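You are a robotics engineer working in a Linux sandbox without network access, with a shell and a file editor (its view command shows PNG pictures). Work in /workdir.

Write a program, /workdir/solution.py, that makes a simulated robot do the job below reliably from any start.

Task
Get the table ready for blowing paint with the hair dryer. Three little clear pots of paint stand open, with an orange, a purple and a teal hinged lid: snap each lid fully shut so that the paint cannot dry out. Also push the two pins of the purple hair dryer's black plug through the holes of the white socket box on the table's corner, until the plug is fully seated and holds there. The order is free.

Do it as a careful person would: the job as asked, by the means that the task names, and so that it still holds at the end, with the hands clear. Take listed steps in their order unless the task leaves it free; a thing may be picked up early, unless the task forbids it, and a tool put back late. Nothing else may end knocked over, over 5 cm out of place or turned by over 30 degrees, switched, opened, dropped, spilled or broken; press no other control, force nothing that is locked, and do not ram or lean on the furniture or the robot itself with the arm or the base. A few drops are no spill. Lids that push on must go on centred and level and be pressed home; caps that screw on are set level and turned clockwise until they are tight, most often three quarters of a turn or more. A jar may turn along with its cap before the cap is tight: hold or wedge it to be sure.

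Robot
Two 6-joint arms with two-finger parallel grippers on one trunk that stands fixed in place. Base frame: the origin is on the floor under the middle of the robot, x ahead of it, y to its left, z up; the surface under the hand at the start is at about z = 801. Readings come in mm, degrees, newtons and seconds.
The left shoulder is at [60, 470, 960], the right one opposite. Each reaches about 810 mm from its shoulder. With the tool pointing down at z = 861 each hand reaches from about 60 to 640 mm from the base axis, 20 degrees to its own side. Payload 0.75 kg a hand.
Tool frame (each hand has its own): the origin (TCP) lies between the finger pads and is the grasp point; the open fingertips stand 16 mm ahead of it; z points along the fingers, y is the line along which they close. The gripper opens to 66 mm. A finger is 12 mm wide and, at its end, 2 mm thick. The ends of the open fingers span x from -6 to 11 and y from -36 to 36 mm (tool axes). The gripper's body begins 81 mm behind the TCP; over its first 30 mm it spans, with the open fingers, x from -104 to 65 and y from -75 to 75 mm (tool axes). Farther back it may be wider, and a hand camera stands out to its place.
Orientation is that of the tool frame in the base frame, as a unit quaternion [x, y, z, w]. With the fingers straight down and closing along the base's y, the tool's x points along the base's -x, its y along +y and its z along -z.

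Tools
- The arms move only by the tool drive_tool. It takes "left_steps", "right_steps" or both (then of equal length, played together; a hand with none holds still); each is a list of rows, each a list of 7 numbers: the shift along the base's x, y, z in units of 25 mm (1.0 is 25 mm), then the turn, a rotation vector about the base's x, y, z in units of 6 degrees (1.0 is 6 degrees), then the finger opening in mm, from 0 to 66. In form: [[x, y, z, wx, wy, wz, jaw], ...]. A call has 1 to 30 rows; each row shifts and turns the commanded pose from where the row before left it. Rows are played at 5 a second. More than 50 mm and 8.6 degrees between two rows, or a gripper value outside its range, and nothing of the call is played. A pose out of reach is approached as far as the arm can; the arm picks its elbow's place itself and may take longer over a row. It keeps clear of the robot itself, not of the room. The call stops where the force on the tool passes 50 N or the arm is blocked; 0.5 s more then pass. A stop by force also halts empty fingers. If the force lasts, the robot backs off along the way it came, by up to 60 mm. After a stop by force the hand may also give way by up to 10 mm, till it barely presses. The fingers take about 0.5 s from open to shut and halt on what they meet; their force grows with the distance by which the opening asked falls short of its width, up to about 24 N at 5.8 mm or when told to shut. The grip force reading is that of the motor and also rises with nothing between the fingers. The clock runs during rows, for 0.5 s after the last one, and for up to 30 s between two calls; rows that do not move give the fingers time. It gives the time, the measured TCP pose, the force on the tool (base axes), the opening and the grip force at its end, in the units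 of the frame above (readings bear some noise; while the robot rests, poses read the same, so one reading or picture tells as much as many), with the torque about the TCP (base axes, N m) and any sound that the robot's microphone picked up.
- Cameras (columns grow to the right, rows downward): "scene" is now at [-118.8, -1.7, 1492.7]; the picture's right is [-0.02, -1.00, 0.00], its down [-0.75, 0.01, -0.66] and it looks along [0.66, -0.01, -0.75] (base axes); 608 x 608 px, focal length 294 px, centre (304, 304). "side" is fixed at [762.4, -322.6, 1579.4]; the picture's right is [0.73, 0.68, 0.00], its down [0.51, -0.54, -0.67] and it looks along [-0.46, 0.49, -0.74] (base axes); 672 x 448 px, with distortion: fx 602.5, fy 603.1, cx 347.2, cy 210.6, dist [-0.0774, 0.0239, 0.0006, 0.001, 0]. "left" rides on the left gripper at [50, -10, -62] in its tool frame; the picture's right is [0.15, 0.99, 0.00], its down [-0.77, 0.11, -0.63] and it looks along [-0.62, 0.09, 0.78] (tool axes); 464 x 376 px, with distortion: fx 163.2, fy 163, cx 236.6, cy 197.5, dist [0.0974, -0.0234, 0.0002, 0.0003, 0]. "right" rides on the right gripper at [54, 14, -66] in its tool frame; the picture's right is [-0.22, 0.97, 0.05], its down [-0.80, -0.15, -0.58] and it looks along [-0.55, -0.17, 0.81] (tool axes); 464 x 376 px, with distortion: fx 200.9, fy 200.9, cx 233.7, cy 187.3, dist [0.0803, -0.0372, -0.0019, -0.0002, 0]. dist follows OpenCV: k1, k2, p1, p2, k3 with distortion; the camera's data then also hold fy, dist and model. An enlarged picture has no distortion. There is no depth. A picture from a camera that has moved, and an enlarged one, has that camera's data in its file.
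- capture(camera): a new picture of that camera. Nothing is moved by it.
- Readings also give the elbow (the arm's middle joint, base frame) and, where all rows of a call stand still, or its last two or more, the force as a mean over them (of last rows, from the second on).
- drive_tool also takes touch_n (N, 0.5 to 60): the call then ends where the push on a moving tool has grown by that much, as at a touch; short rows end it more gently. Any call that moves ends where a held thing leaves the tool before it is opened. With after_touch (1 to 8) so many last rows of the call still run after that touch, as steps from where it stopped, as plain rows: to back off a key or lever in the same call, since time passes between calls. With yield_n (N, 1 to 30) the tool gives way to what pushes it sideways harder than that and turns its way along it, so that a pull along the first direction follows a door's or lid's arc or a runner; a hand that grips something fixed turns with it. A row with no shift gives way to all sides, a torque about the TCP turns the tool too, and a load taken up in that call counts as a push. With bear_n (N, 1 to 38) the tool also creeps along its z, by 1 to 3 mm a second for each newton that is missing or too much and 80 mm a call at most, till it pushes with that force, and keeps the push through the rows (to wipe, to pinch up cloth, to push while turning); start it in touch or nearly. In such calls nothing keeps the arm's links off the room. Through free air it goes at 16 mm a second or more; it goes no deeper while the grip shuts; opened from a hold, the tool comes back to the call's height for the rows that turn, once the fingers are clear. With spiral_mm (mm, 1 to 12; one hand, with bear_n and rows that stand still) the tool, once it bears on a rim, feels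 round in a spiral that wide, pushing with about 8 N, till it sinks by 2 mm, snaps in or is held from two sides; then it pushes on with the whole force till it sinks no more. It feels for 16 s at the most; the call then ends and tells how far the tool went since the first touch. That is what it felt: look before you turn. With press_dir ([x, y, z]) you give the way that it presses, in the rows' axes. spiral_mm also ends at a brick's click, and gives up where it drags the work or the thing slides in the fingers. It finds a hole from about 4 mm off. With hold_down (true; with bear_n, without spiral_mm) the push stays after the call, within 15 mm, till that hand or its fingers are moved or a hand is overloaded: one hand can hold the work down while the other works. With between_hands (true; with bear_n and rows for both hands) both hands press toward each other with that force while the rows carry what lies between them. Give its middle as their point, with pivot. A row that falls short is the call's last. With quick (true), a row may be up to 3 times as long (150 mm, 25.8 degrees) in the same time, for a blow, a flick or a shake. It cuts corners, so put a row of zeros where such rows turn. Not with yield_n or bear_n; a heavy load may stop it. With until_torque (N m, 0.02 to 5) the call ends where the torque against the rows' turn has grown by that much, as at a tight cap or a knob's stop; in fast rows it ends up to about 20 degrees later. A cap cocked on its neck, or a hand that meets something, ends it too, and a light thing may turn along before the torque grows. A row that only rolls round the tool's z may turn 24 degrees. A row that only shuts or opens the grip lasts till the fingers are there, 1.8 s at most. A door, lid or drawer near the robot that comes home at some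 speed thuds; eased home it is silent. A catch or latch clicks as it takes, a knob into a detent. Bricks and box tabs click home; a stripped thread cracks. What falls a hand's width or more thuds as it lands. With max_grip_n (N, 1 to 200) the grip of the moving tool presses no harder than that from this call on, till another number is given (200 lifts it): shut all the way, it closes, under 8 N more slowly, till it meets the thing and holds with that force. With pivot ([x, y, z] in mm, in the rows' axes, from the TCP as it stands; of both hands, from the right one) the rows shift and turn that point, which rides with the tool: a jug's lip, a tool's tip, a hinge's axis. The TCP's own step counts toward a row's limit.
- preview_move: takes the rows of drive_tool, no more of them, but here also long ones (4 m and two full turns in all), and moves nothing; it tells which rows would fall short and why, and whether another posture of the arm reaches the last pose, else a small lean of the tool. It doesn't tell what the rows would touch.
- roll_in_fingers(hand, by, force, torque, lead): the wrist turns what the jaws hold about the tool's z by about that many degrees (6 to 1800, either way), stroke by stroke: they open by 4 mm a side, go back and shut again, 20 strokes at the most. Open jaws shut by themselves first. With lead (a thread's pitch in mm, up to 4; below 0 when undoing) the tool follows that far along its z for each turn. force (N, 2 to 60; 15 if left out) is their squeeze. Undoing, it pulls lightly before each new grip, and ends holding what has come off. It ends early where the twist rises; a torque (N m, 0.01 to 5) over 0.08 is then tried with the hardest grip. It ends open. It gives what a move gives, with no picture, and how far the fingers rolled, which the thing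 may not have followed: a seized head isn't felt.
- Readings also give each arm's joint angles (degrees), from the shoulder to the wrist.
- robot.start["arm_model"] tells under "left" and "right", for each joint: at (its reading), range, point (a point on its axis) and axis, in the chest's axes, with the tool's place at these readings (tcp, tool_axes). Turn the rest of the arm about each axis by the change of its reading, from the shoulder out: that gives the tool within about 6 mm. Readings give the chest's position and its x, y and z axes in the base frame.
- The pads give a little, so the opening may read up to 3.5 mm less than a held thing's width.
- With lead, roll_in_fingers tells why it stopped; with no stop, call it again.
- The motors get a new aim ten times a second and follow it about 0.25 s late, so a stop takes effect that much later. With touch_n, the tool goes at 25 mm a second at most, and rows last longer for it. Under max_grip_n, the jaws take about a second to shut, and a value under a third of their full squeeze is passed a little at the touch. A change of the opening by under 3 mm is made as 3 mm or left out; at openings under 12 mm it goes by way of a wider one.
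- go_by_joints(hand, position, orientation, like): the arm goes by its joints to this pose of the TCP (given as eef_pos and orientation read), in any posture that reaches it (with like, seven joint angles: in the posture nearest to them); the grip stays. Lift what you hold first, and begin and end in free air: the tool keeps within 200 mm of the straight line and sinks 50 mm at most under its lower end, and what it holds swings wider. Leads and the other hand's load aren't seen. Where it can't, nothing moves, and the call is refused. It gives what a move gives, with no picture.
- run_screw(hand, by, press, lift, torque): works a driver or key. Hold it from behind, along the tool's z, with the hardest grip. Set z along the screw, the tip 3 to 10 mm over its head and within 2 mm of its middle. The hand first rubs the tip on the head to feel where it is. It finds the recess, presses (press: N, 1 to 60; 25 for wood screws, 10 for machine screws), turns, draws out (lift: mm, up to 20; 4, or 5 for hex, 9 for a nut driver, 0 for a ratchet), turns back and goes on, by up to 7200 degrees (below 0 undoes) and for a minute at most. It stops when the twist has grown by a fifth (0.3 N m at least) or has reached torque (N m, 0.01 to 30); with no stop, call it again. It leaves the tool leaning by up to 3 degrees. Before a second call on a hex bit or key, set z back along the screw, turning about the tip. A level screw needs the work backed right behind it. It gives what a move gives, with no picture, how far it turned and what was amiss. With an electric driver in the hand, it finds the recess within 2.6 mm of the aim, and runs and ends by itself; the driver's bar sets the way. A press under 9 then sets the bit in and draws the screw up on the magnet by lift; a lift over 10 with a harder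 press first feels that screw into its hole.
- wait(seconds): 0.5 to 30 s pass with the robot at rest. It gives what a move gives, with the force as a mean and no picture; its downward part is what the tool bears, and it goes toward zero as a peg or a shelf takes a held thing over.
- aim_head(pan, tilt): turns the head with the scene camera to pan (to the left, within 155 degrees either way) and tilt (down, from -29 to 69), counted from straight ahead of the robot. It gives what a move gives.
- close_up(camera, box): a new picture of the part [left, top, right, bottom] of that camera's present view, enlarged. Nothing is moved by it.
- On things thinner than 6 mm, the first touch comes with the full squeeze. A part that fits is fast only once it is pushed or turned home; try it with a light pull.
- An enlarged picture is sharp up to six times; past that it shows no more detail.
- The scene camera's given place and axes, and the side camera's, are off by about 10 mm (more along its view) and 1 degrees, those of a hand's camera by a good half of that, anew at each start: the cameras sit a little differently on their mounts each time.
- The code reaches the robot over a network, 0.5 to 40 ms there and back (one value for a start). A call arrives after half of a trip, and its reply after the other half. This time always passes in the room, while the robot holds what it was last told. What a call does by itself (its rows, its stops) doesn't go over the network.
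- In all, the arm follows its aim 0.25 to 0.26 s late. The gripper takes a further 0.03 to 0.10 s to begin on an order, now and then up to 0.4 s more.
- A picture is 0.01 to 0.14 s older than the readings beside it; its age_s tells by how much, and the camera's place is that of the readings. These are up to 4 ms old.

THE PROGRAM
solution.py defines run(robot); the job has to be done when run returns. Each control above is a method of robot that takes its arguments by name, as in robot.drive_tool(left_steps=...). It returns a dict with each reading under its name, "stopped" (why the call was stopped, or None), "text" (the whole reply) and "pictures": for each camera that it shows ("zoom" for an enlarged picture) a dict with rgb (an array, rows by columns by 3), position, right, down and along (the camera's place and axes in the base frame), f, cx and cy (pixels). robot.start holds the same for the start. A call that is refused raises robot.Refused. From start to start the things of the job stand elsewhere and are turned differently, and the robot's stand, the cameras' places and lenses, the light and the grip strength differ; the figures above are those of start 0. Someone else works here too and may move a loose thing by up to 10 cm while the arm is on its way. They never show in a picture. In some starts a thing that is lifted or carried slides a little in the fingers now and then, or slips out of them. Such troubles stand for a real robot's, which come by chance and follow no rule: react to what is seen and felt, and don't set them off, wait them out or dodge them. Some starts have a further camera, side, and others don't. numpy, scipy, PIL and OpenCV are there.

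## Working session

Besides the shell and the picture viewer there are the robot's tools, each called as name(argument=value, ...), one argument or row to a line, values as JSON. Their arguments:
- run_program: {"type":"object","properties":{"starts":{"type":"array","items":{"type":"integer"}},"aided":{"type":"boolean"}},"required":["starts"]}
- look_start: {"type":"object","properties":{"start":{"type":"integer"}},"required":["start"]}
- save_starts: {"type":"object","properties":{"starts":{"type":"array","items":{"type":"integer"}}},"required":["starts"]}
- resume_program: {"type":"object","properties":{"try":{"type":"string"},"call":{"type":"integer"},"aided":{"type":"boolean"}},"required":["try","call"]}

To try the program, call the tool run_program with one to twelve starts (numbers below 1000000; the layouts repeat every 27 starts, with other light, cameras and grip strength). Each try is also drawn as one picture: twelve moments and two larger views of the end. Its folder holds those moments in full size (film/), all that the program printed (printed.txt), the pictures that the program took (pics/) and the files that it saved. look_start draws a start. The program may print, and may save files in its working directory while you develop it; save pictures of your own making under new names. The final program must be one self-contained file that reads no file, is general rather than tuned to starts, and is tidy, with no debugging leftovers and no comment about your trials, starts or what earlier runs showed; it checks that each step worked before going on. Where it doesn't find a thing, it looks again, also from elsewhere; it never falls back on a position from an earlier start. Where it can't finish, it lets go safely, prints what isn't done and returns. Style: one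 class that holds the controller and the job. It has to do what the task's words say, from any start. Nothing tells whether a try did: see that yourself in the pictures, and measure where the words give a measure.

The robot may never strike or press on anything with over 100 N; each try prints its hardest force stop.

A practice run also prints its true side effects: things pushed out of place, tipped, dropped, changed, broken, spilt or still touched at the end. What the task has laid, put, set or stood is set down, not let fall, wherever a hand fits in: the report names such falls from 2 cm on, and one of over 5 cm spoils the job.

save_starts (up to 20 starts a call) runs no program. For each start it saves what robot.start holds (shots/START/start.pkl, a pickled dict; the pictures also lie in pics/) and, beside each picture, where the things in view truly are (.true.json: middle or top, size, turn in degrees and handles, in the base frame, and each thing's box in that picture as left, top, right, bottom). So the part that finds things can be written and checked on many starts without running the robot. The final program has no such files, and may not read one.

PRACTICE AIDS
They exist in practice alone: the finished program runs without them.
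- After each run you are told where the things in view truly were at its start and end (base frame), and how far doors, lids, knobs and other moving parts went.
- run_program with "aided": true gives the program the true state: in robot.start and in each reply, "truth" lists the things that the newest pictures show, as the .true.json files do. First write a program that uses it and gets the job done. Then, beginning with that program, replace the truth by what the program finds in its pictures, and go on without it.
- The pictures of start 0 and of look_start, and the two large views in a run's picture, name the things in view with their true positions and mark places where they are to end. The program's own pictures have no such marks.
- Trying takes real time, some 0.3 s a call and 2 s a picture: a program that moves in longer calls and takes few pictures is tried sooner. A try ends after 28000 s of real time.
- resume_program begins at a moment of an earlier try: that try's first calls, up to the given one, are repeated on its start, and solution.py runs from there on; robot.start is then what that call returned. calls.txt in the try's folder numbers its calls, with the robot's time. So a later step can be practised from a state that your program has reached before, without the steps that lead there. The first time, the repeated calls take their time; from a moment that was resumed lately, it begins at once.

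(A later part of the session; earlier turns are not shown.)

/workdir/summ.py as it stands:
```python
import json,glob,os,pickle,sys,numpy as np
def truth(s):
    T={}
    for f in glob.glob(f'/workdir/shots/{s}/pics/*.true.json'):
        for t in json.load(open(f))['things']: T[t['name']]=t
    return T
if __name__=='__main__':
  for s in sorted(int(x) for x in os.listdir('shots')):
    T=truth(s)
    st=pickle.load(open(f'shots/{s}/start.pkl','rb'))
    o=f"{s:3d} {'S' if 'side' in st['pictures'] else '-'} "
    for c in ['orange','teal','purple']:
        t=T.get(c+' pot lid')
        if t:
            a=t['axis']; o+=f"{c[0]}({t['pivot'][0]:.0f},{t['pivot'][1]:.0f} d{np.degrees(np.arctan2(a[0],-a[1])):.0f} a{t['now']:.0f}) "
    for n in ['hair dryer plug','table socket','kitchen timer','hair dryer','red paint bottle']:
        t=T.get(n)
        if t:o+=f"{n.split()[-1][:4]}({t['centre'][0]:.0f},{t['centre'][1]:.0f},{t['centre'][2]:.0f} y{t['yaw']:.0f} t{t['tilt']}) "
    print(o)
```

View /workdir/pics/m.png

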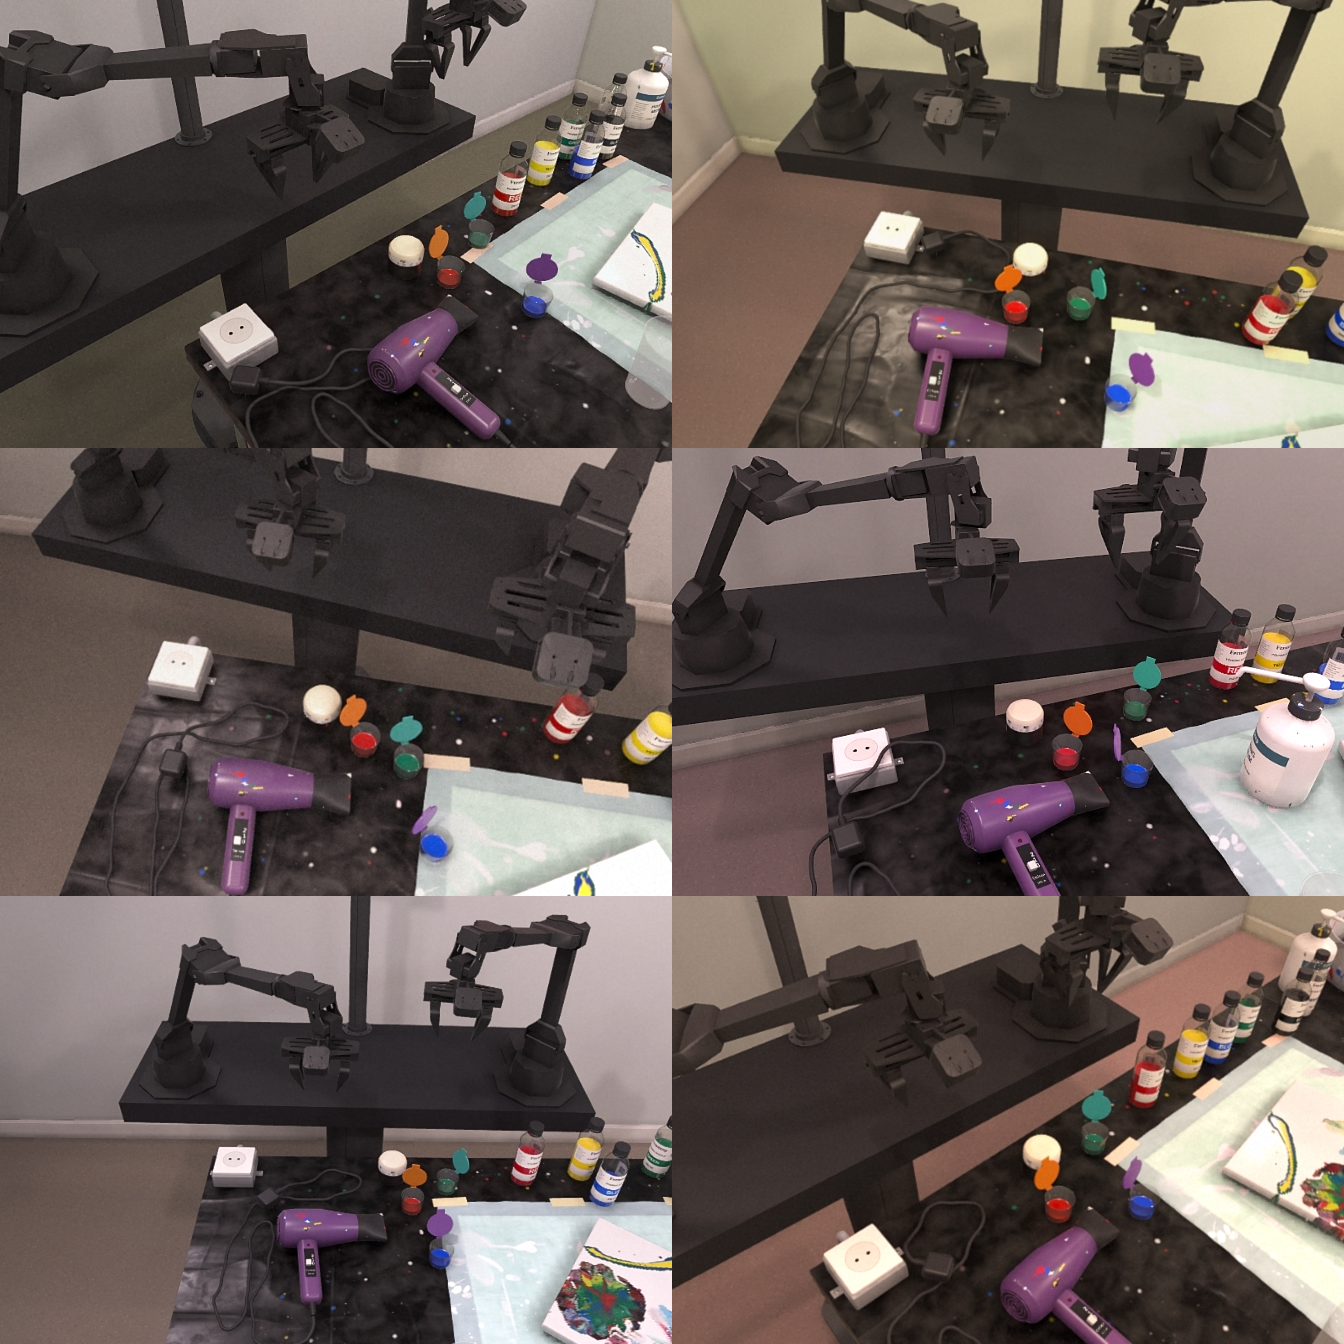

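```bash
cd /workdir; cat > solution.py <<'E'
import numpy as np, time
from scipy.spatial.transform import Rotation as R
def proj(p,X):
    d=np.array(X,float)-p['position']; z=d@p['along']
    return np.array([p['cx']+p['f']*(d@p['right'])/z,p['cy']+p['f']*(d@p['down'])/z])
def run(robot):
    print([m for m in dir(robot) if not m.startswith('_')])
    T={t['name']:t for t in robot.start['truth']}
    for cam,w in (('scene',50),('side',56)):
      for n in ['hair dryer plug','table socket','orange-lidded pot']:
        u=proj(robot.start['pictures'][cam],T[n]['centre'])
        r=robot.close_up(camera=cam,box=[int(u[0]-w),int(u[1]-w),int(u[0]+w),int(u[1]+w)])
        print(r['text'],list(r.keys()),{k:(v if k!='rgb' else v.shape) for k,v in r['pictures']['zoom'].items()})
    p=np.array(robot.start['right_eef_pos']); g=np.array(T['hair dryer plug']['centre'])+[0,0,70]
    d=(g-p)/25/10
    r=robot.drive_tool(right_steps=[[*d,0,0,0,66]]*10)
    print(r['text'],list(r.keys()),list(r['pictures']),g)
    r=robot.capture(camera='right')
    print(r['text'],list(r.keys()))
    u=proj(r['pictures']['right'],T['hair dryer plug']['centre']);w=70
    r=robot.close_up(camera='right',box=[int(u[0]-w),int(u[1]-w),int(u[0]+w),int(u[1]+w)])
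    print(r['text'],list(r.keys()),{k:(v if k!='rgb' else v.shape) for k,v in r['pictures']['zoom'].items()})
    r=robot.close_up(camera='right',box=[0,0,464,376])
    print(r['text'],list(r.keys()),{k:(v if k!='rgb' else v.shape) for k,v in r['pictures']['zoom'].items()})
    print(r['truth'])
    r=robot.drive_tool(right_steps=[[0,0,0,0,0,0,0]]*2)
    print(r['text'])
    r=robot.capture(camera='right')
    r=robot.capture(camera='side')
    u=proj(r['pictures']['side'],g);w=90
    r=robot.close_up(camera='side',box=[int(u[0]-w),int(u[1]-w),int(u[0]+w),int(u[1]+w)])
E
```

```text
(no output)
```

run_program(
  starts=[0],
  aided=true,
)

```text
start 0: the program ran to its end; ended at 4 s after 14 calls; force stops 0; side effects: none; picture: runs/003_start0/film.png
truly, at the start (base frame, mm): orange pot lid middle [407.0, 120.0, 870.0], turned to 100.0 degrees (shut 0.0, open 130.0); purple pot lid middle [471.0, 275.0, 870.0], turned to 100.0 degrees (shut 0.0, open 130.0); teal pot lid middle [366.0, 228.0, 869.0], turned to 108.6 degrees (shut 0.0, open 130.0); hair dryer plug middle [459.0, -65.0, 822.0], turned 103.0 degrees; table socket middle [379.0, -171.0, 835.0], turned 96.0 degrees; timer dial middle [344.0, 104.0, 849.0], turned to 0.0 degrees (shut 0.0, open 355.0); kitchen timer middle [344.0, 104.0, 818.0], turned 132.0 degrees; bottle cap middle [358.0, 508.0, 949.0], turned 51.0 degrees; teal-lidded pot middle [392.0, 255.0, 821.0], turned 135.0 degrees; orange-lidded pot middle [437.0, 134.0, 821.0], turned 115.0 degrees; red paint bottle middle [358.0, 508.0, 877.0], turned 51.0 degrees; purple-lidded pot middle [504.0, 273.0, 821.0], turned 86.0 degrees; bottle cap middle [336.0, 597.0, 949.0], turned 128.0 degrees; hair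 dryer middle [610.0, 84.0, 824.0], turned 104.0 degrees; yellow paint bottle middle [336.0, 597.0, 877.0], turned 128.0 degrees; bottle cap middle [374.0, 667.0, 949.0], turned 74.0 degrees
truly, at the end (base frame, mm): orange pot lid middle [407.0, 120.0, 870.0], turned to 100.0 degrees (shut 0.0, open 130.0); purple pot lid middle [471.0, 275.0, 870.0], turned to 100.0 degrees (shut 0.0, open 130.0); teal pot lid middle [366.0, 228.0, 869.0], turned to 108.6 degrees (shut 0.0, open 130.0); hair dryer plug middle [459.0, -65.0, 822.0], turned 103.0 degrees; table socket middle [379.0, -171.0, 835.0], turned 96.0 degrees; hair dryer middle [610.0, 84.0, 824.0], turned 104.0 degrees; hair dryer cord middle [617.0, -66.0, 807.0]; timer dial middle [344.0, 104.0, 849.0], turned to 0.0 degrees (shut 0.0, open 355.0); orange-lidded pot middle [437.0, 134.0, 821.0], turned 115.0 degrees; kitchen timer middle [344.0, 104.0, 818.0], turned 132.0 degrees; hair dryer switch middle [640.0, 36.0, 849.0], slid to -0.0 (shut 0.0, open 16.0); bottle cap middle [358.0, 508.0, 949.0], turned 51.0 degrees; teal-lidded pot middle [392.0, 255.0, 821.0], turned 135.0 degrees; red paint bottle middle [358.0, 508.0, 877.0], turned 51.0 degrees; purple-lidded pot middle [504.0, 273.0, 821.0], turned 86.0 degrees; bottle cap middle [336.0, 597.0, 949.0], turned 128.0 degrees
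truly, parts that move: orange pot lid turns from 0 (shut) to 130 (open) degrees: 100 at the start, 100 to 100 on the way, 100 at the end; purple pot lid turns from 0 (shut) to 130 (open) degrees: 100 at the start, 100 to 100 on the way, 100 at the end; teal pot lid turns from 0 (shut) to 130 (open) degrees: 108.6 at the start, 108.6 to 108.6 on the way, 108.6 at the end; timer dial turns from 0 (shut) to 355 (open) degrees: 0 at the start, 0 to 0 on the way, 0 at the end; hair dryer switch slides from 0 (shut) to 16 (open) mm: -0 at the start, -0 to -0 on the way, -0 at the end
[213.0, 220.0, 76.0], 'yaw': 104.0, 'tilt': 11, 'foot_top_z': [758.0, 891.0]}, {'name': 'hair dryer cord', 'centre': [617.0, -66.0, 807.0], 'corners': [[494.0, -114.0, 808.0], [780.0, -161.0, 804.0], [777.0, 47.0, 806.0], [487.0, 119.0, 811.0]], 'top_z': 835.0}, {'name': 'timer dial', 'centre': [344.0, 104.0, 849.0], 'moves': 'turns', 'axis': [0.0, 0.0, -1.0], 'pivot': [344.0, 104.0, 840.0], 'now': 0.0, 'shut_open': [0.0, 355.0]}, {'name': 'orange-lidded pot', 'centre': [437.0, 134.0, 821.0], 'size': [48.0, 47.0, 40.0], 'yaw': 115.0, 'tilt': 0, 'foot_top_z': [801.0, 841.0]}, {'name': 'kitchen timer', 'centre': [344.0, 104.0, 818.0], 'size': [62.0, 62.0, 34.0], 'yaw': 132.0, 'tilt': 0, 'foot_top_z': [801.0, 835.0]}, {'name': 'hair dryer switch', 'centre': [640.0, 36.0, 849.0], 'handles': [[640.0, 37.0, 850.0]], 'moves': 'slides', 'axis': [-0.97, -0.22, 0.14], 'now': -0.0, 'shut_open': [0.0, 16.0]}, {'name': 'bottle cap', 'centre': [358.0, 508.0, 949.0], 'size': [31.0, 31.0, 16.0], 'yaw': 51.0, 'tilt': 0, 'foot_top_z': [941.0, 957.0]}, {'name': 'teal-lidded pot', 'centre': [392.0, 255.0, 821.0], 'size': [48.0, 47.0, 40.0], 'yaw': 135.0, 'tilt': 0, 'foot_top_z': [801.0, 841.0]}, {'name': 'red paint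 bottle', 'centre': [358.0, 508.0, 877.0], 'size': [54.0, 54.0, 153.0], 'yaw': 51.0, 'tilt': 0, 'foot_top_z': [801.0, 954.0]}, {'name': 'purple-lidded pot', 'centre': [504.0, 273.0, 821.0], 'size': [48.0, 47.0, 40.0], 'yaw': 86.0, 'tilt': 0, 'foot_top_z': [801.0, 841.0]}, {'name': 'bottle cap', 'centre': [336.0, 597.0, 949.0], 'size': [31.0, 31.0, 16.0], 'yaw': 128.0, 'tilt': 0, 'foot_top_z': [941.0, 957.0]}]
t: 4.2
left_eef_pos: [340.7, 291.8, 1095.4]
left_orientation: [0.0, 1.0, 0.003, -0.003]
left_wrist_force: [0.9, -0.7, 2.4]
left_mean force: [2.38, -0.87, 2.78]
left_wrist_torque: [0.11, 0.31, -0.04]
left_opening: 66.0
left_grip_force: 0.1
left_joint angles: [32.4, -4.5, 0.0, 88.4, -0.1, 96.6, 32.4]
left_elbow: [90.2, 451.0, 1264.1]
right_eef_pos: [455.4, -67.9, 896.6]
right_orientation: [-0.001, 1.0, -0.003, -0.006]
right_wrist_force: [-12.6, -12.6, 0.3]
right_mean force: [-13.74, -13.33, -0.17]
right_wrist_torque: [-0.27, 0.34, 0.02]
right_opening: 0.0
right_grip_force: 18.2
right_joint angles: [45.4, 49.6, 0.0, 42.9, 0.3, 88.3, 45.3]
right_elbow: [247.8, -279.8, 1109.0]
right joints allow a turn about the tool's z of: [130.0, -220.0]
chest position: [0.1, 0.1, 959.9]
chest axes: [[1.0, 0.0, 0.0], [0.0, 1.0, 0.0], [0.0, 0.0, 1.0]]
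head pan, tilt: [-1.1, 48.6]
```

```bash
cd /workdir; ls -R runs/003_start0; cat runs/003_start0/calls.txt; cut -c1-700 runs/003_start0/printed.txt | head -60
```

```text
runs/003_start0:
calls.txt
film
film.png
pics
printed.txt
solution.py

runs/003_start0/film:
00_0s.png
01_0s.png
02_0s.png
03_0s.png
04_0s.png
05_0s.png
06_4s.png
07_4s.png
08_4s.png
09_4s.png
10_4s.png
11_4s.png

runs/003_start0/pics:
000_left.json
000_left.png
000_right.json
000_right.png
000_scene.json
000_scene.png
000_side.json
000_side.png
001_zoom.json
001_zoom.png
002_zoom.json
002_zoom.png
003_zoom.json
003_zoom.png
004_zoom.json
004_zoom.png
005_zoom.json
005_zoom.png
006_zoom.json
006_zoom.png
008_right.json
008_right.png
009_zoom.json
009_zoom.png
010_zoom.json
010_zoom.png
012_right.json
012_right.png
013_side.json
013_side.png
014_zoom.json
014_zoom.png
1 0.1 s close_up
2 0.1 s close_up
3 0.1 s close_up
4 0.2 s close_up
5 0.2 s close_up
6 0.2 s close_up
7 2.8 s drive_tool
8 2.8 s capture
9 2.9 s close_up
10 2.9 s close_up
11 4.2 s drive_tool
12 4.3 s capture
13 4.3 s capture
14 4.3 s close_up
['Refused', 'start']
6.08 times; it has an f, cx and cy of its own ['stopped', 'text', '6.08 times; it has an f, cx and cy of its own', 'truth', 'pictures'] {'position': array([-118.8,   -1.7, 1492.7]), 'right': array([-0.019 , -0.9998,  0.    ]), 'down': array([-0.7505,  0.0143, -0.6607]), 'along': array([ 0.6606, -0.0126, -0.7507]), 'f': 1785.7, 'cx': 200.6, 'cy': 291.8, 'age_s': 0.039, 'rgb': (608, 608, 3)}
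6.08 times; it has an f, cx and cy of its own ['stopped', 'text', '6.08 times; it has an f, cx and cy of its own', 'truth', 'pictures'] {'position': array([-118.8,   -1.7, 1492.7]), 'right': array([-0.0191, -0.9998,  0.    ]), 'down': array([-0.7505,  0.0143, -0.6607]), 'along': array([ 0.6606, -0.0126, -0.7507]), 'f': 1785.7, 'cx': -36.5, 'cy': 182.4, 'age_s': 0.046, 'rgb': (608, 608, 3)}
6.08 times; it has an f, cx and cy of its own ['stopped', 'text', '6.08 times; it has an f, cx and cy of its own', 'truth', 'pictures'] {'position': array([-118.8,   -1.7, 1492.7]), 'right': array([-0.0191, -0.9998,  0.    ]), 'down': array([-0.7505,  0.0143, -0.6607]), 'along': array([ 0.6606, -0.0126, -0.7507]), 'f': 1785.7, 'cx': 608.0, 'cy': 249.3, 'age_s': 0.052, 'rgb': (608, 608, 3)}
3.93 times; it has an f, cx and cy of its own ['stopped', 'text', '3.93 times; it has an f, cx and cy of its own', 'truth', 'pictures'] {'position': array([ 762.4, -322.6, 1579.4]), 'right': array([0.7306, 0.6828, 0.    ]), 'down': array([ 0.5069, -0.5424, -0.6699]), 'along': array([-0.4574,  0.4895, -0.7424]), 'f': 2368.0, 'cx': 472.1, 'cy': -391.1, 'age_s': 0.076, 'rgb': (448, 672, 3)}
3.88 times; it has an f, cx and cy of its own ['stopped', 'text', '3.88 times; it has an f, cx and cy of its own', 'truth', 'pictures'] {'position': array([ 762.4, -322.6, 1579.4]), 'right': array([0.7306, 0.6828, 0.    ]), 'down': array([ 0.5069, -0.5424, -0.6699]), 'along': array([-0.4574,  0.4895, -0.7424]), 'f': 2340.7, 'cx': 860.9, 'cy': -430.3, 'age_s': 0.116, 'rgb': (448, 672, 3)}
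3.99 times; it has an f, cx and cy of its own ['stopped', 'text', '3.99 times; it has an f, cx and cy of its own', 'truth', 'pictures'] {'position': array([ 762.4, -322.6, 1579.4]), 'right': array([0.7306, 0.6828, 0.    ]), 'down': array([ 0.5069, -0.5424, -0.6699]), 'along': array([-0.4574,  0.4895, -0.7424]), 'f': 2401.5, 'cx': 148.8, 'cy': -21.6, 'age_s': 0.09, 'rgb': (448, 672, 3)}
t: 2.8
left_eef_pos: [340.7, 291.8, 1095.4]
left_orientation: [0.0, 1.0, 0.003, -0.003]
left_wrist_force: [2.5, -0.8, 2.9]
left_wrist_torque: [0.1, 0.34, -0.01]
left_opening: 66.0
left_grip_force: 0.0
left_joint angles: [32.4, -4.5, 0.0, 88.4, -0.1, 96.6, 32.4]
left_elbow: [90.2, 451.0, 1264.1]
right_eef_pos: [454.9, -68.4, 897.0]
right_orientation: [0.0, 1.0, -0.004, -0.007]
right_wrist_force: [-19.7, -20.3, -2.8]
right_wrist_torque: [-0.31, 0.21, -0.05]
right_opening: 66.0
right_grip_force: 0.0
right_joint angles: [45.4, 49.5, 0.0, 42.9, 0.3, 88.5, 45.3]
right_elbow: [247.2, -279.8, 1108.9]
right joints allow a turn about the tool's z of: [130.0, -220.0]
chest position: [0.1, 0.1, 959.9]
chest axes: [[1.0, 0.0, 0.0], [0.0, 1.0, 0.0], [0.0, 0.0, 1.0]]
head pan, tilt: [-1.1, 48.6] ['stopped', 'text', 't', 'left_eef_pos', 'left_orientation', 'left_wrist_force', 'left_wrist_torque', 'left_opening', 'left_grip_force', 'left_joint angles', 'left_elbow', 'right_eef_pos', 'right_orientation', 'right_wrist_force', 'right_wrist_torque', 'right_opening', 'right_grip_force', 'right_joint angles', 'right_elbow', "right joints allow a turn about the tool's z of", 'chest position', 'chest axes', 'head pan, tilt', 'truth', 'pictures'] [] [459. -65. 892.]
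taken ['stopped', 'text', 'taken', 'truth', 'pictures']
2.77 times; it has an f, cx and cy of its own ['stopped', 'text', '2.77 times; it has an f, cx and cy of its own', 'truth', 'pictures'] {'position': array([402.2, -53.7, 963.3]), 'right': array([ 0.221 ,  0.9733, -0.0624]), 'down': array([ 0.8099, -0.1475,  0.5678]), 'along': array([ 0.5434, -0.176 , -0.8208]), 'f': 556.6, 'cx': 195.9, 'cy': 309.0, 'age_s': 0.022, 'rgb': (380, 464, 3)}
0.98 times; it has an f, cx and cy of its own ['stopped', 'text', '0.98 times; it has an f, cx and cy of its own', 'truth', 'pictures'] {'position': array([402.2, -53.7, 963.3]), 'right': array([ 0.2209,  0.9733, -0.0624]), 'down': array([ 0.81  , -0.1474,  0.5677]), 'along': array([ 0.5434, -0.1759, -0.8209]), 'f': 197.8, 'cx': 234.0, 'cy': 187.0, 'age_s': 0.019, 'rgb': (380, 464, 3)}
[{'name': 'orange pot lid', 'centre': [407.0, 120.0, 870.0], 'handles': [[402.0, 118.0, 899.0]], 'moves': 'turns', 'axis': [0.42, -0.91, 0.0], 'pivot': [412.0, 122.0, 842.0], 'now': 100.0, 'shut_open': [0.0, 130.0]}, {'name': 'purple pot lid', 'centre': [471.0, 275.0, 870.0], 'handles': [[466.0, 275.0, 899.0]], 'moves': 'turns', 'axis': [-0.07, -1.0, 0.0], 'pivot': [477.0, 275.0, 842.0], 'now': 100.0, 'shut_open': [0.0, 130.0]}, {'name': 'teal pot lid', 'centre': [366.0, 228.0, 869.0], 'handles': [[359.0, 222.0, 897.0]], 'moves': 'turns', 'axis': [0.71, -0.7, 0.0], 'pivot': [373.0, 235.0, 842.0], 'now': 108.6, 'shut_open': [0.0, 130.0]}, {'name': 'hair dryer plug', 'centre': [459.0, -65.0, 8
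t: 4.2
left_eef_pos: [340.7, 291.8, 1095.4]
left_orientation: [0.0, 1.0, 0.003, -0.003]
left_wrist_force: [0.9, -0.7, 2.4]
left_mean force: [2.38, -0.87, 2.78]
left_wrist_torque: [0.11, 0.31, -0.04]
left_opening: 66.0
left_grip_force: 0.1
left_joint angles: [32.4, -4.5, 0.0, 88.4, -0.1, 96.6, 32.4]
left_elbow: [90.2, 451.0, 1264.1]
right_eef_pos: [455.4, -67.9, 896.6]
right_orientation: [-0.001, 1.0, -0.003, -0.006]
right_wrist_force: [-12.6, -12.6, 0.3]
right_mean force: [-13.74, -13.33, -0.17]
right_wrist_torque: [-0.27, 0.34, 0.02]
right_opening: 0.0
right_grip_force: 18.2
right_joint angles: [45.4, 49.6, 0.0, 42.9, 0.3, 88.3, 45.3]
right_elbow: [247.8, -279.8, 1109.0]
right joints allow a turn about the tool's z of: [130.0, -220.0]
chest position: [0.1, 0.1, 959.9]
chest axes: [[1.0, 0.0, 0.0], [0.0, 1.0, 0.0], [0.0, 0.0, 1.0]]
head pan, tilt: [-1.1, 48.6]
```

View /workdir/runs/003_start0/film.png

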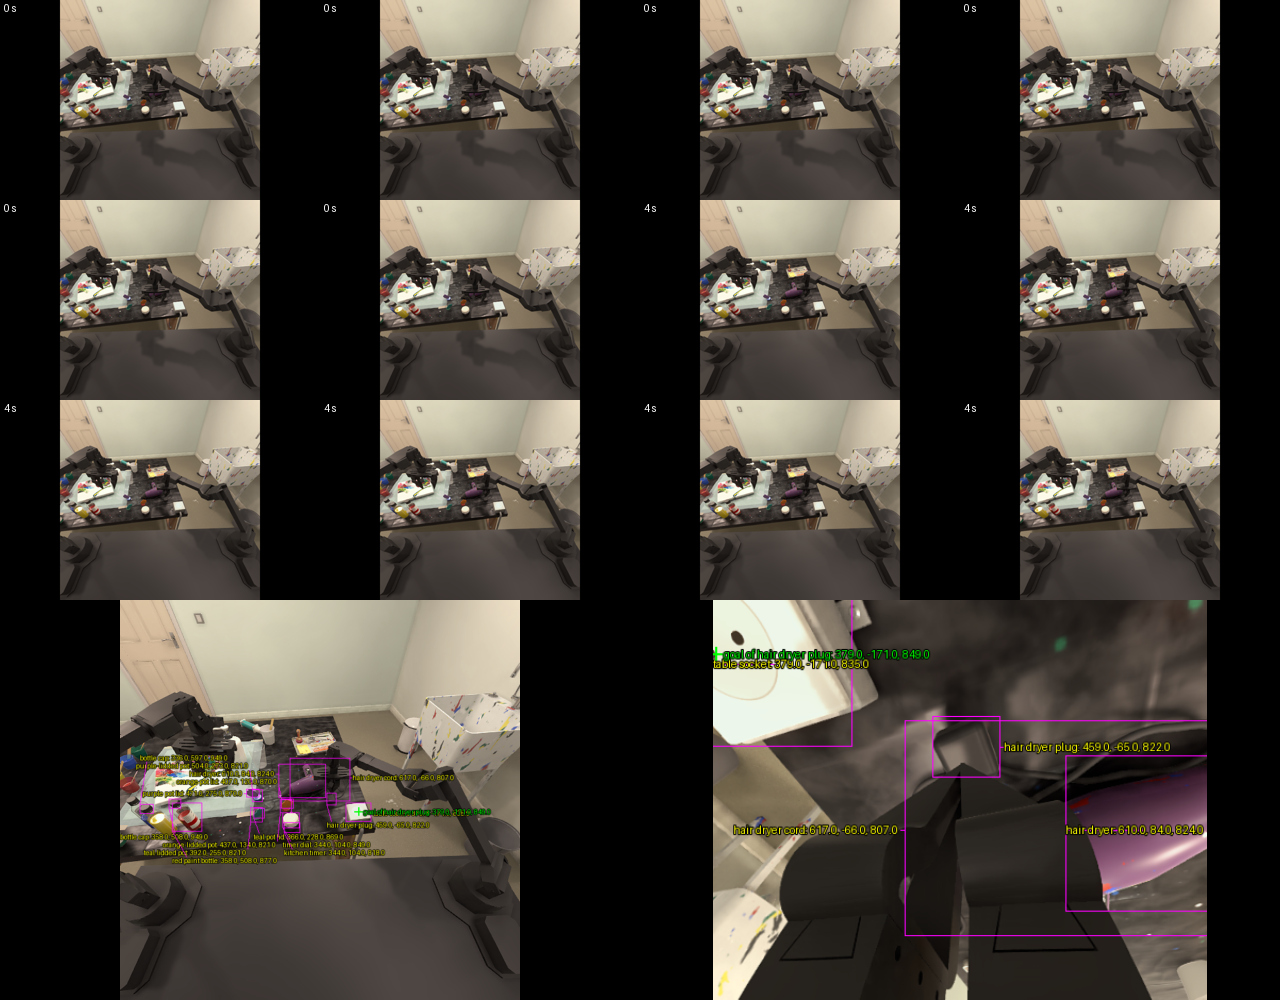

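```bash
cd /workdir; cat > mont.py <<'E'
import cv2,numpy as np,sys,glob,os
def mont(files,out='/workdir/pics/m.png',cols=3,w=460,h=None,gamma=1.0,labels=None):
    ims=[]
    for k,f in enumerate(files):
        im=cv2.imread(f) if isinstance(f,str) else f
        if im.ndim==2: im=cv2.cvtColor(im,cv2.COLOR_GRAY2BGR)
        s=w/im.shape[1]; im=cv2.resize(im,(w,int(im.shape[0]*s)),interpolation=cv2.INTER_AREA if s<1 else cv2.INTER_CUBIC)
        if gamma!=1: im=(255*(im/255.)**gamma).astype(np.uint8)
        lab=labels[k] if labels else (os.path.basename(f) if isinstance(f,str) else '')
        cv2.putText(im,str(lab),(3,12),0,0.4,(0,255,255),1)
        ims.append(im)
    rows=[]
    for i in range(0,len(ims),cols):
        r=ims[i:i+cols]; H=max(x.shape[0] for x in r)
        r=[np.pad(x,((0,H-x.shape[0]),(0,0),(0,0))) for x in r]
        while len(r)<cols:r.append(np.zeros((H,w,3),np.uint8))
        rows.append(np.hstack(r))
    cv2.imwrite(out,np.vstack(rows))
if __name__=='__main__':
    mont(sys.argv[4:],cols=int(sys.argv[1]),w=int(sys.argv[2]),gamma=float(sys.argv[3]))
E
cd runs/003_start0/pics; python3 /workdir/mont.py 3 480 0.6 00[1-6]_zoom.png 008_right.png 009_zoom.png 014_zoom.png
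```

```text
(no output)
```

View /workdir/pics/m.png

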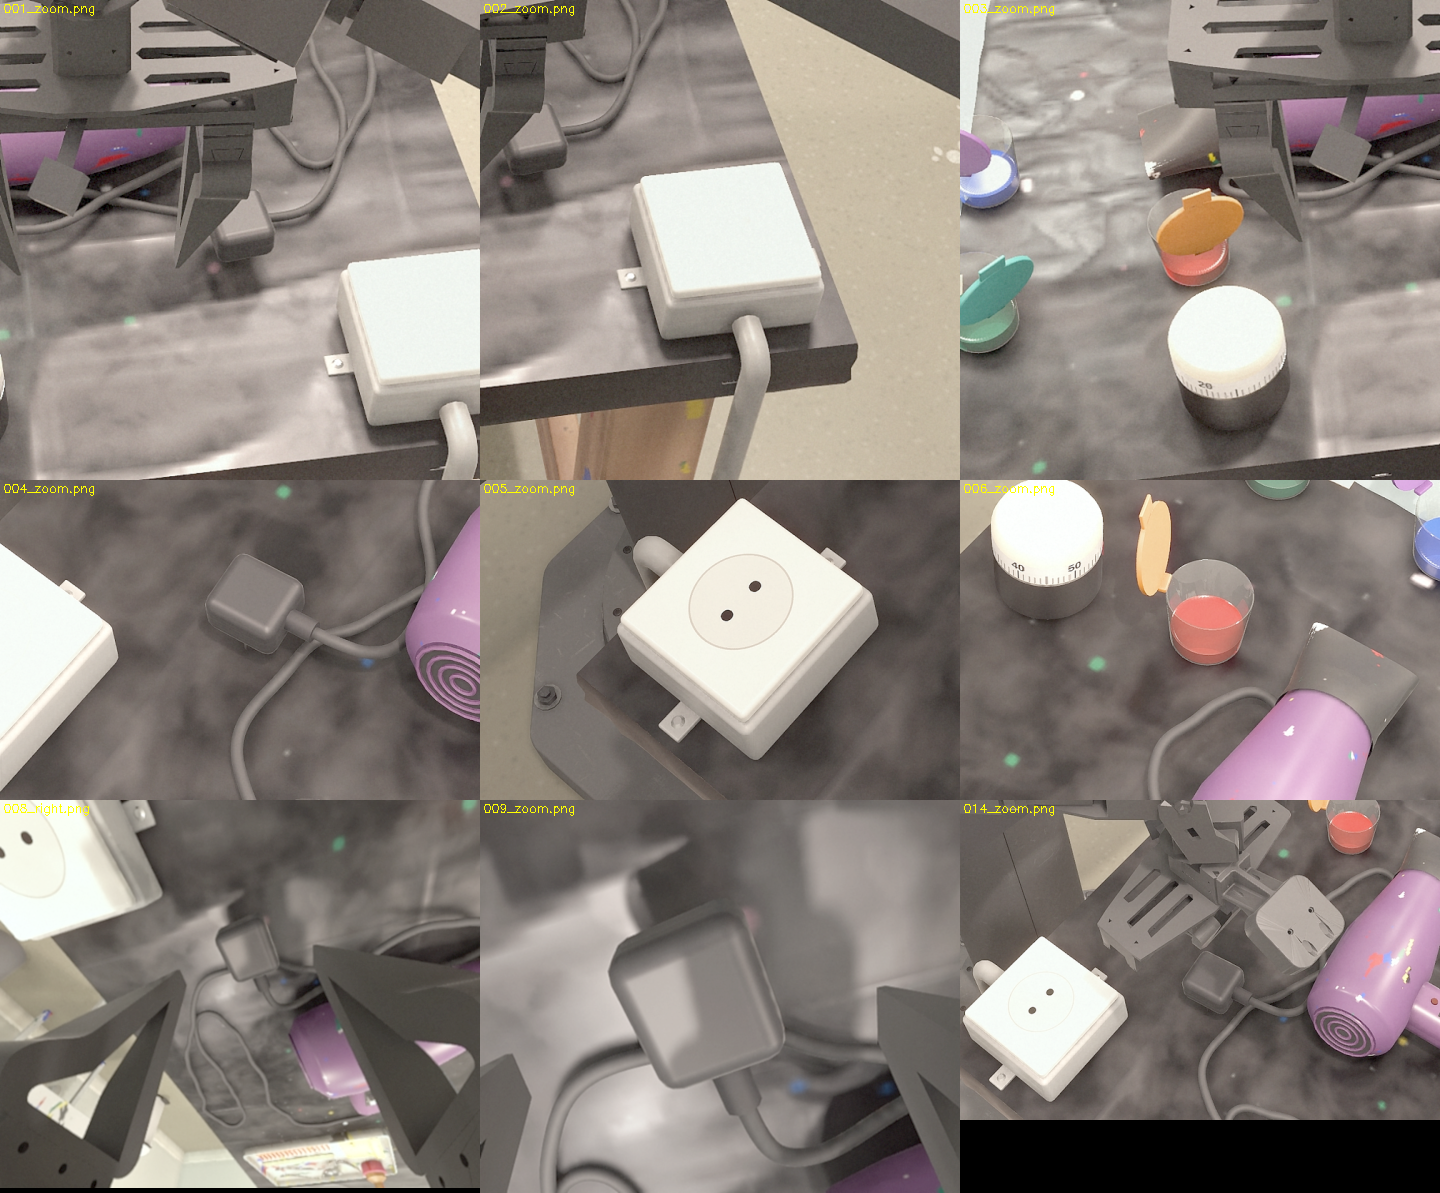

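save_starts(
  starts=[27,54,81,28,55,31,58,1003,5004,20005,300006,999007],
)

```text
shots/27: start.pkl, pics/000_scene.true.json, pics/000_right.true.json, pics/000_left.true.json, pics/000_side.true.json
shots/54: start.pkl, pics/000_scene.true.json, pics/000_right.true.json, pics/000_left.true.json, pics/000_side.true.json
shots/81: start.pkl, pics/000_scene.true.json, pics/000_right.true.json, pics/000_left.true.json, pics/000_side.true.json
shots/28: start.pkl, pics/000_scene.true.json, pics/000_right.true.json, pics/000_left.true.json, pics/000_side.true.json
shots/55: start.pkl, pics/000_scene.true.json, pics/000_right.true.json, pics/000_left.true.json, pics/000_side.true.json
shots/31: start.pkl, pics/000_scene.true.json, pics/000_right.true.json, pics/000_left.true.json, pics/000_side.true.json
shots/58: start.pkl, pics/000_scene.true.json, pics/000_right.true.json, pics/000_left.true.json, pics/000_side.true.json
shots/1003: start.pkl, pics/000_scene.true.json, pics/000_right.true.json, pics/000_left.true.json, pics/000_side.true.json
shots/5004: start.pkl, pics/000_scene.true.json, pics/000_right.true.json, pics/000_left.true.json, pics/000_side.true.json
shots/20005: start.pkl, pics/000_scene.true.json, pics/000_right.true.json, pics/000_left.true.json, pics/000_side.true.json
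shots/300006: start.pkl, pics/000_scene.true.json, pics/000_right.true.json, pics/000_left.true.json, pics/000_side.true.json
shots/999007: start.pkl, pics/000_scene.true.json, pics/000_right.true.json, pics/000_left.true.json, pics/000_side.true.json
```

```bash
cd /workdir; python3 summ.py | tail -12; python3 -c "
from summ import *
for s in [27,54,81,1003,5004,20005,300006,999007]:
    T=truth(s); print(s,s%27,[T[n]['size'] for n in ['hair dryer plug','table socket','orange-lidded pot','teal-lidded pot'] if n in T],sorted(set(T)-set(truth(1))))
"
```

```text
 27 S o(412,122 d25 a100) t(373,235 d45 a109) p(477,275 d-4 a100) plug(459,-65,822 y103 t2) sock(379,-171,835 y96 t0) time(344,104,818 y132 t0) drye(610,84,824 y104 t11) bott(358,508,877 y51 t0) 
 28 S o(467,102 d0 a100) t(440,235 d-16 a90) p(620,179 d-55 a90) plug(446,-298,822 y130 t1) sock(372,-263,834 y87 t0) time(420,66,817 y92 t0) drye(640,-46,824 y95 t11) bott(437,358,877 y75 t0) 
 31 S o(417,147 d-47 a94) t(328,303 d-46 a100) p(482,198 d63 a104) plug(539,-211,816 y-76 t8) sock(385,-192,829 y97 t0) time(360,76,812 y141 t0) bott(293,489,871 y97 t0) 
 54 S o(412,122 d25 a100) t(373,235 d45 a109) p(477,274 d-4 a100) plug(459,-65,822 y103 t2) sock(379,-171,835 y96 t0) time(344,103,818 y132 t0) drye(610,84,824 y104 t11) bott(358,508,877 y51 t0) 
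 55 S o(467,102 d0 a100) t(440,235 d-16 a90) p(620,179 d-55 a90) plug(446,-298,822 y130 t1) sock(372,-262,834 y87 t0) time(420,66,817 y92 t0) drye(641,-46,824 y95 t11) bott(437,358,877 y75 t0) 
 58 S o(417,147 d-47 a94) t(327,303 d-46 a100) p(482,198 d64 a104) plug(540,-211,816 y-76 t8) sock(385,-192,829 y97 t0) time(360,76,812 y141 t0) drye(613,67,818 y105 t11) bott(293,489,871 y97 t0) 
 81 S o(412,122 d25 a100) t(373,235 d45 a109) p(477,275 d-4 a100) plug(459,-65,822 y103 t2) sock(379,-171,835 y96 t0) time(344,104,818 y132 t0) drye(610,84,824 y104 t11) bott(358,508,877 y51 t0) 
1003 S o(417,147 d-47 a94) t(328,303 d-46 a100) p(482,198 d63 a104) plug(539,-211,816 y-76 t8) sock(385,-192,829 y97 t0) time(360,76,812 y141 t0) drye(613,67,818 y105 t11) bott(293,489,871 y97 t0) 
5004 S o(496,56 d38 a91) t(381,163 d-40 a106) p(602,133 d-16 a100) plug(405,-161,830 y33 t6) sock(349,-297,843 y87 t0) time(390,47,826 y135 t0) drye(618,-82,832 y95 t11) bott(424,354,885 y62 t0) 
20005 S o(496,156 d22 a105) t(436,232 d-32 a110) p(580,243 d9 a110) plug(531,-250,826 y173 t1) sock(371,-205,839 y87 t0) time(390,122,822 y81 t0) drye(640,10,828 y95 t11) bott(450,462,881 y139 t0) 
300006 S o(496,56 d38 a91) t(381,163 d-40 a106) p(602,133 d-16 a100) plug(404,-164,830 y37 t6) sock(349,-297,843 y87 t0) time(390,47,826 y135 t0) drye(618,-82,832 y95 t11) bott(424,354,885 y62 t0) 
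999007 S o(481,129 d-44 a100) t(455,195 d29 a100) p(587,166 d22 a109) plug(453,-184,829 y-121 t4) sock(350,-244,842 y89 t0) time(357,24,825 y58 t0) drye(609,-17,831 y97 t11) bott(421,399,884 y139 t0) 
27 0 [[36.0, 40.0, 43.0], [84.0, 84.0, 22.0], [48.0, 47.0, 40.0], [48.0, 47.0, 40.0]] ['purple-lidded pot']
54 0 [[36.0, 40.0, 43.0], [84.0, 84.0, 22.0], [48.0, 47.0, 40.0], [48.0, 47.0, 40.0]] ['purple-lidded pot']
81 0 [[36.0, 40.0, 43.0], [84.0, 84.0, 22.0], [48.0, 47.0, 40.0], [48.0, 47.0, 40.0]] ['purple-lidded pot']
1003 4 [[36.0, 40.0, 43.0], [84.0, 84.0, 22.0], [48.0, 47.0, 40.0], [48.0, 47.0, 40.0]] ['pouring medium bottle', 'pouring medium pump', 'purple-lidded pot']
5004 9 [[36.0, 40.0, 43.0], [84.0, 84.0, 22.0], [48.0, 47.0, 40.0], [48.0, 47.0, 40.0]] []
20005 25 [[36.0, 40.0, 43.0], [84.0, 84.0, 22.0], [48.0, 47.0, 40.0], [48.0, 47.0, 40.0]] []
300006 9 [[36.0, 40.0, 43.0], [84.0, 84.0, 22.0], [48.0, 47.0, 40.0], [48.0, 47.0, 40.0]] ['purple-lidded pot']
999007 7 [[36.0, 40.0, 43.0], [84.0, 84.0, 22.0], [48.0, 47.0, 40.0], [48.0, 47.0, 40.0]] []
```

```bash
mkdir -p /workdir/dev; cd /workdir; cat > dev/base.py <<'E'
import numpy as np, time, pickle, cv2
from scipy.spatial.transform import Rotation as Rot
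def unit(v):
    v=np.asarray(v,float); return v/np.linalg.norm(v)
def camR(p): return np.array([p['right'],p['down'],p['along']]).T
def proj(p,X):
    d=(np.asarray(X,float)-p['position'])@camR(p); x=d[...,0]/d[...,2]; y=d[...,1]/d[...,2]
    if 'dist' in p:
        k1,k2,p1,p2,k3=p['dist']; r=x*x+y*y; s=1+k1*r+k2*r*r+k3*r**3
        x,y=x*s+2*p1*x*y+p2*(r+2*x*x),y*s+p1*(r+2*y*y)+2*p2*x*y
    return np.stack([p['cx']+p['f']*x,p['cy']+p.get('fy',p['f'])*y],-1)
DOWN=np.diag([-1.,1,-1])
def ori(yaw=0,lean=0,toward=0):
    "tool down, turned by yaw, fingers leaning by lean toward azimuth"
    a=np.radians(toward)
    return Rot.from_rotvec(np.radians(lean)*np.array([np.sin(a),-np.cos(a),0])).as_matrix()@Rot.from_euler('z',yaw,degrees=True).as_matrix()@DOWN
class B:
    def __init__(s,robot):
        s.r=robot; s.st=dict(robot.start); s.log=[]; s.jaw={h:s.st[h+'_opening'] for h in('left','right')}
        s.T={}; s.upd(robot.start)
        s.cam=dict(robot.start['pictures']); s.mount={}
        for h in ('left','right'):
            if h not in s.cam: s.cam[h]=robot.capture(camera=h)['pictures'][h]
            p,R=s.pose(h); c=s.cam[h]; s.mount[h]=(R.T@(c['position']-p),R.T@camR(c))
        s.log.append(dict(tag='start',st=robot.start))
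    def upd(s,r):
        s.st.update(r)
        for t in r.get('truth',[]): s.T[t['name']]=t
        return r
    def pose(s,h): return np.array(s.st[h+'_eef_pos']),Rot.from_quat(s.st[h+'_orientation']).as_matrix()
    def step(s,h,d,w=(0,0,0),jaw=None,mm=25,deg=7,hold=0,**k):
        if jaw is not None: s.jaw[h]=jaw
        d=np.asarray(d,float); w=np.asarray(w,float)
        n=int(max(1,np.ceil(np.linalg.norm(d)/mm),np.ceil(np.linalg.norm(w)/deg)))
        rows=[[*(d/25/n),*(w/6/n),s.jaw[h]]]*n+[[0,0,0,0,0,0,s.jaw[h]]]*hold
        while rows:
            r=s.upd(s.r.drive_tool(**{h+'_steps':[[float(x) for x in q] for q in rows[:30]]},**k)); rows=rows[30:]
            if r['stopped']: print('STOP',r['stopped']); break
        return r
    def move(s,h,p,R=None,fix=0,**k):
        for i in range(1+fix):
            p0,R0=s.pose(h)
            w=np.zeros(3) if R is None else Rot.from_matrix(R@R0.T).as_rotvec(degrees=True)
            r=s.step(h,np.array(p)-p0,w,**k)
        return r
    def view(s,c):
        v=dict(s.cam[c])
        if c in s.mount:
            p,R=s.pose(c); v['position']=p+R@s.mount[c][0]; M=R@s.mount[c][1]; v['right'],v['down'],v['along']=M.T
        return v
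    def keep(s,tag,c,r,key):
        s.upd(r); p=r['pictures'][key]
        s.log.append(dict(tag=tag,cam=c,pic=p,st={k:v for k,v in s.st.items() if k not in('pictures','truth','arm_model','text')},T=dict(s.T)))
        return p
    def shot(s,c,tag=''):
        p=s.keep(tag,c,s.r.capture(camera=c),c)
        if c not in s.mount: s.cam[c]=p
        return p
    def zoom(s,c,X,rad,tag=''):
        v=s.view(c); u=proj(v,X); H,W=v['rgb'].shape[:2]
        w=v['f']*rad/((np.array(X)-v['position'])@v['along']); w=min(w,H/2); wx=w*W/H
        u=np.clip(u,[wx,w],[W-wx,H-w])
        return s.keep(tag,c,s.r.close_up(camera=c,box=[int(u[0]-wx),int(u[1]-w),int(u[0]+wx),int(u[1]+w)]),'zoom')
    def look(s,h,X,R,dist,**k):
        "put the hand camera so that X is on its axis (a bit above) at dist"
        mp,mR=s.mount[h]; ray=R@mR@unit([0,-0.15,1])
        return s.move(h,np.array(X)-ray*dist-R@mp,R,hold=2,**k)
    def save(s): pickle.dump(s.log,open('log.pkl','wb'))
E
cat > dev/e1.py <<'E'
def run(robot):
    b=B(robot)
    try:
        S=np.array(b.T['table socket']['centre'])+[0,0,11]
        for yaw,lean,tw,d in [(0,0,0,250),(0,0,0,170),(30,0,0,170),(60,0,0,200),(90,0,0,170),(135,0,0,170),(170,0,0,170),(90,20,40,200),(30,30,40,200),(0,20,-40,200),(0,20,130,200),(-45,0,0,170),(-90,0,0,170),(-45,20,220,200),(0,0,0,170),(0,0,0,250)]:
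            b.look('right',S,ori(yaw,lean,tw),d)
            b.zoom('right',S,70,'sock')
            print(b.st['right_eef_pos'],b.st['right_joint angles'],b.st['right_mean force'])
        b.move('right',[300,-470,1050],ori(0))
        b.move('left',[300,520,1100],ori(0))
        for c in ('scene','side'):
            for n in ['table socket','hair dryer plug','orange-lidded pot','teal-lidded pot','purple-lidded pot']:
                b.zoom(c,np.array(b.T[n]['centre'])+[0,0,20*('pot' in n)],70,n)
    finally: b.save()
E
cat dev/base.py dev/e1.py > solution.py
```

```text
(no output)
```

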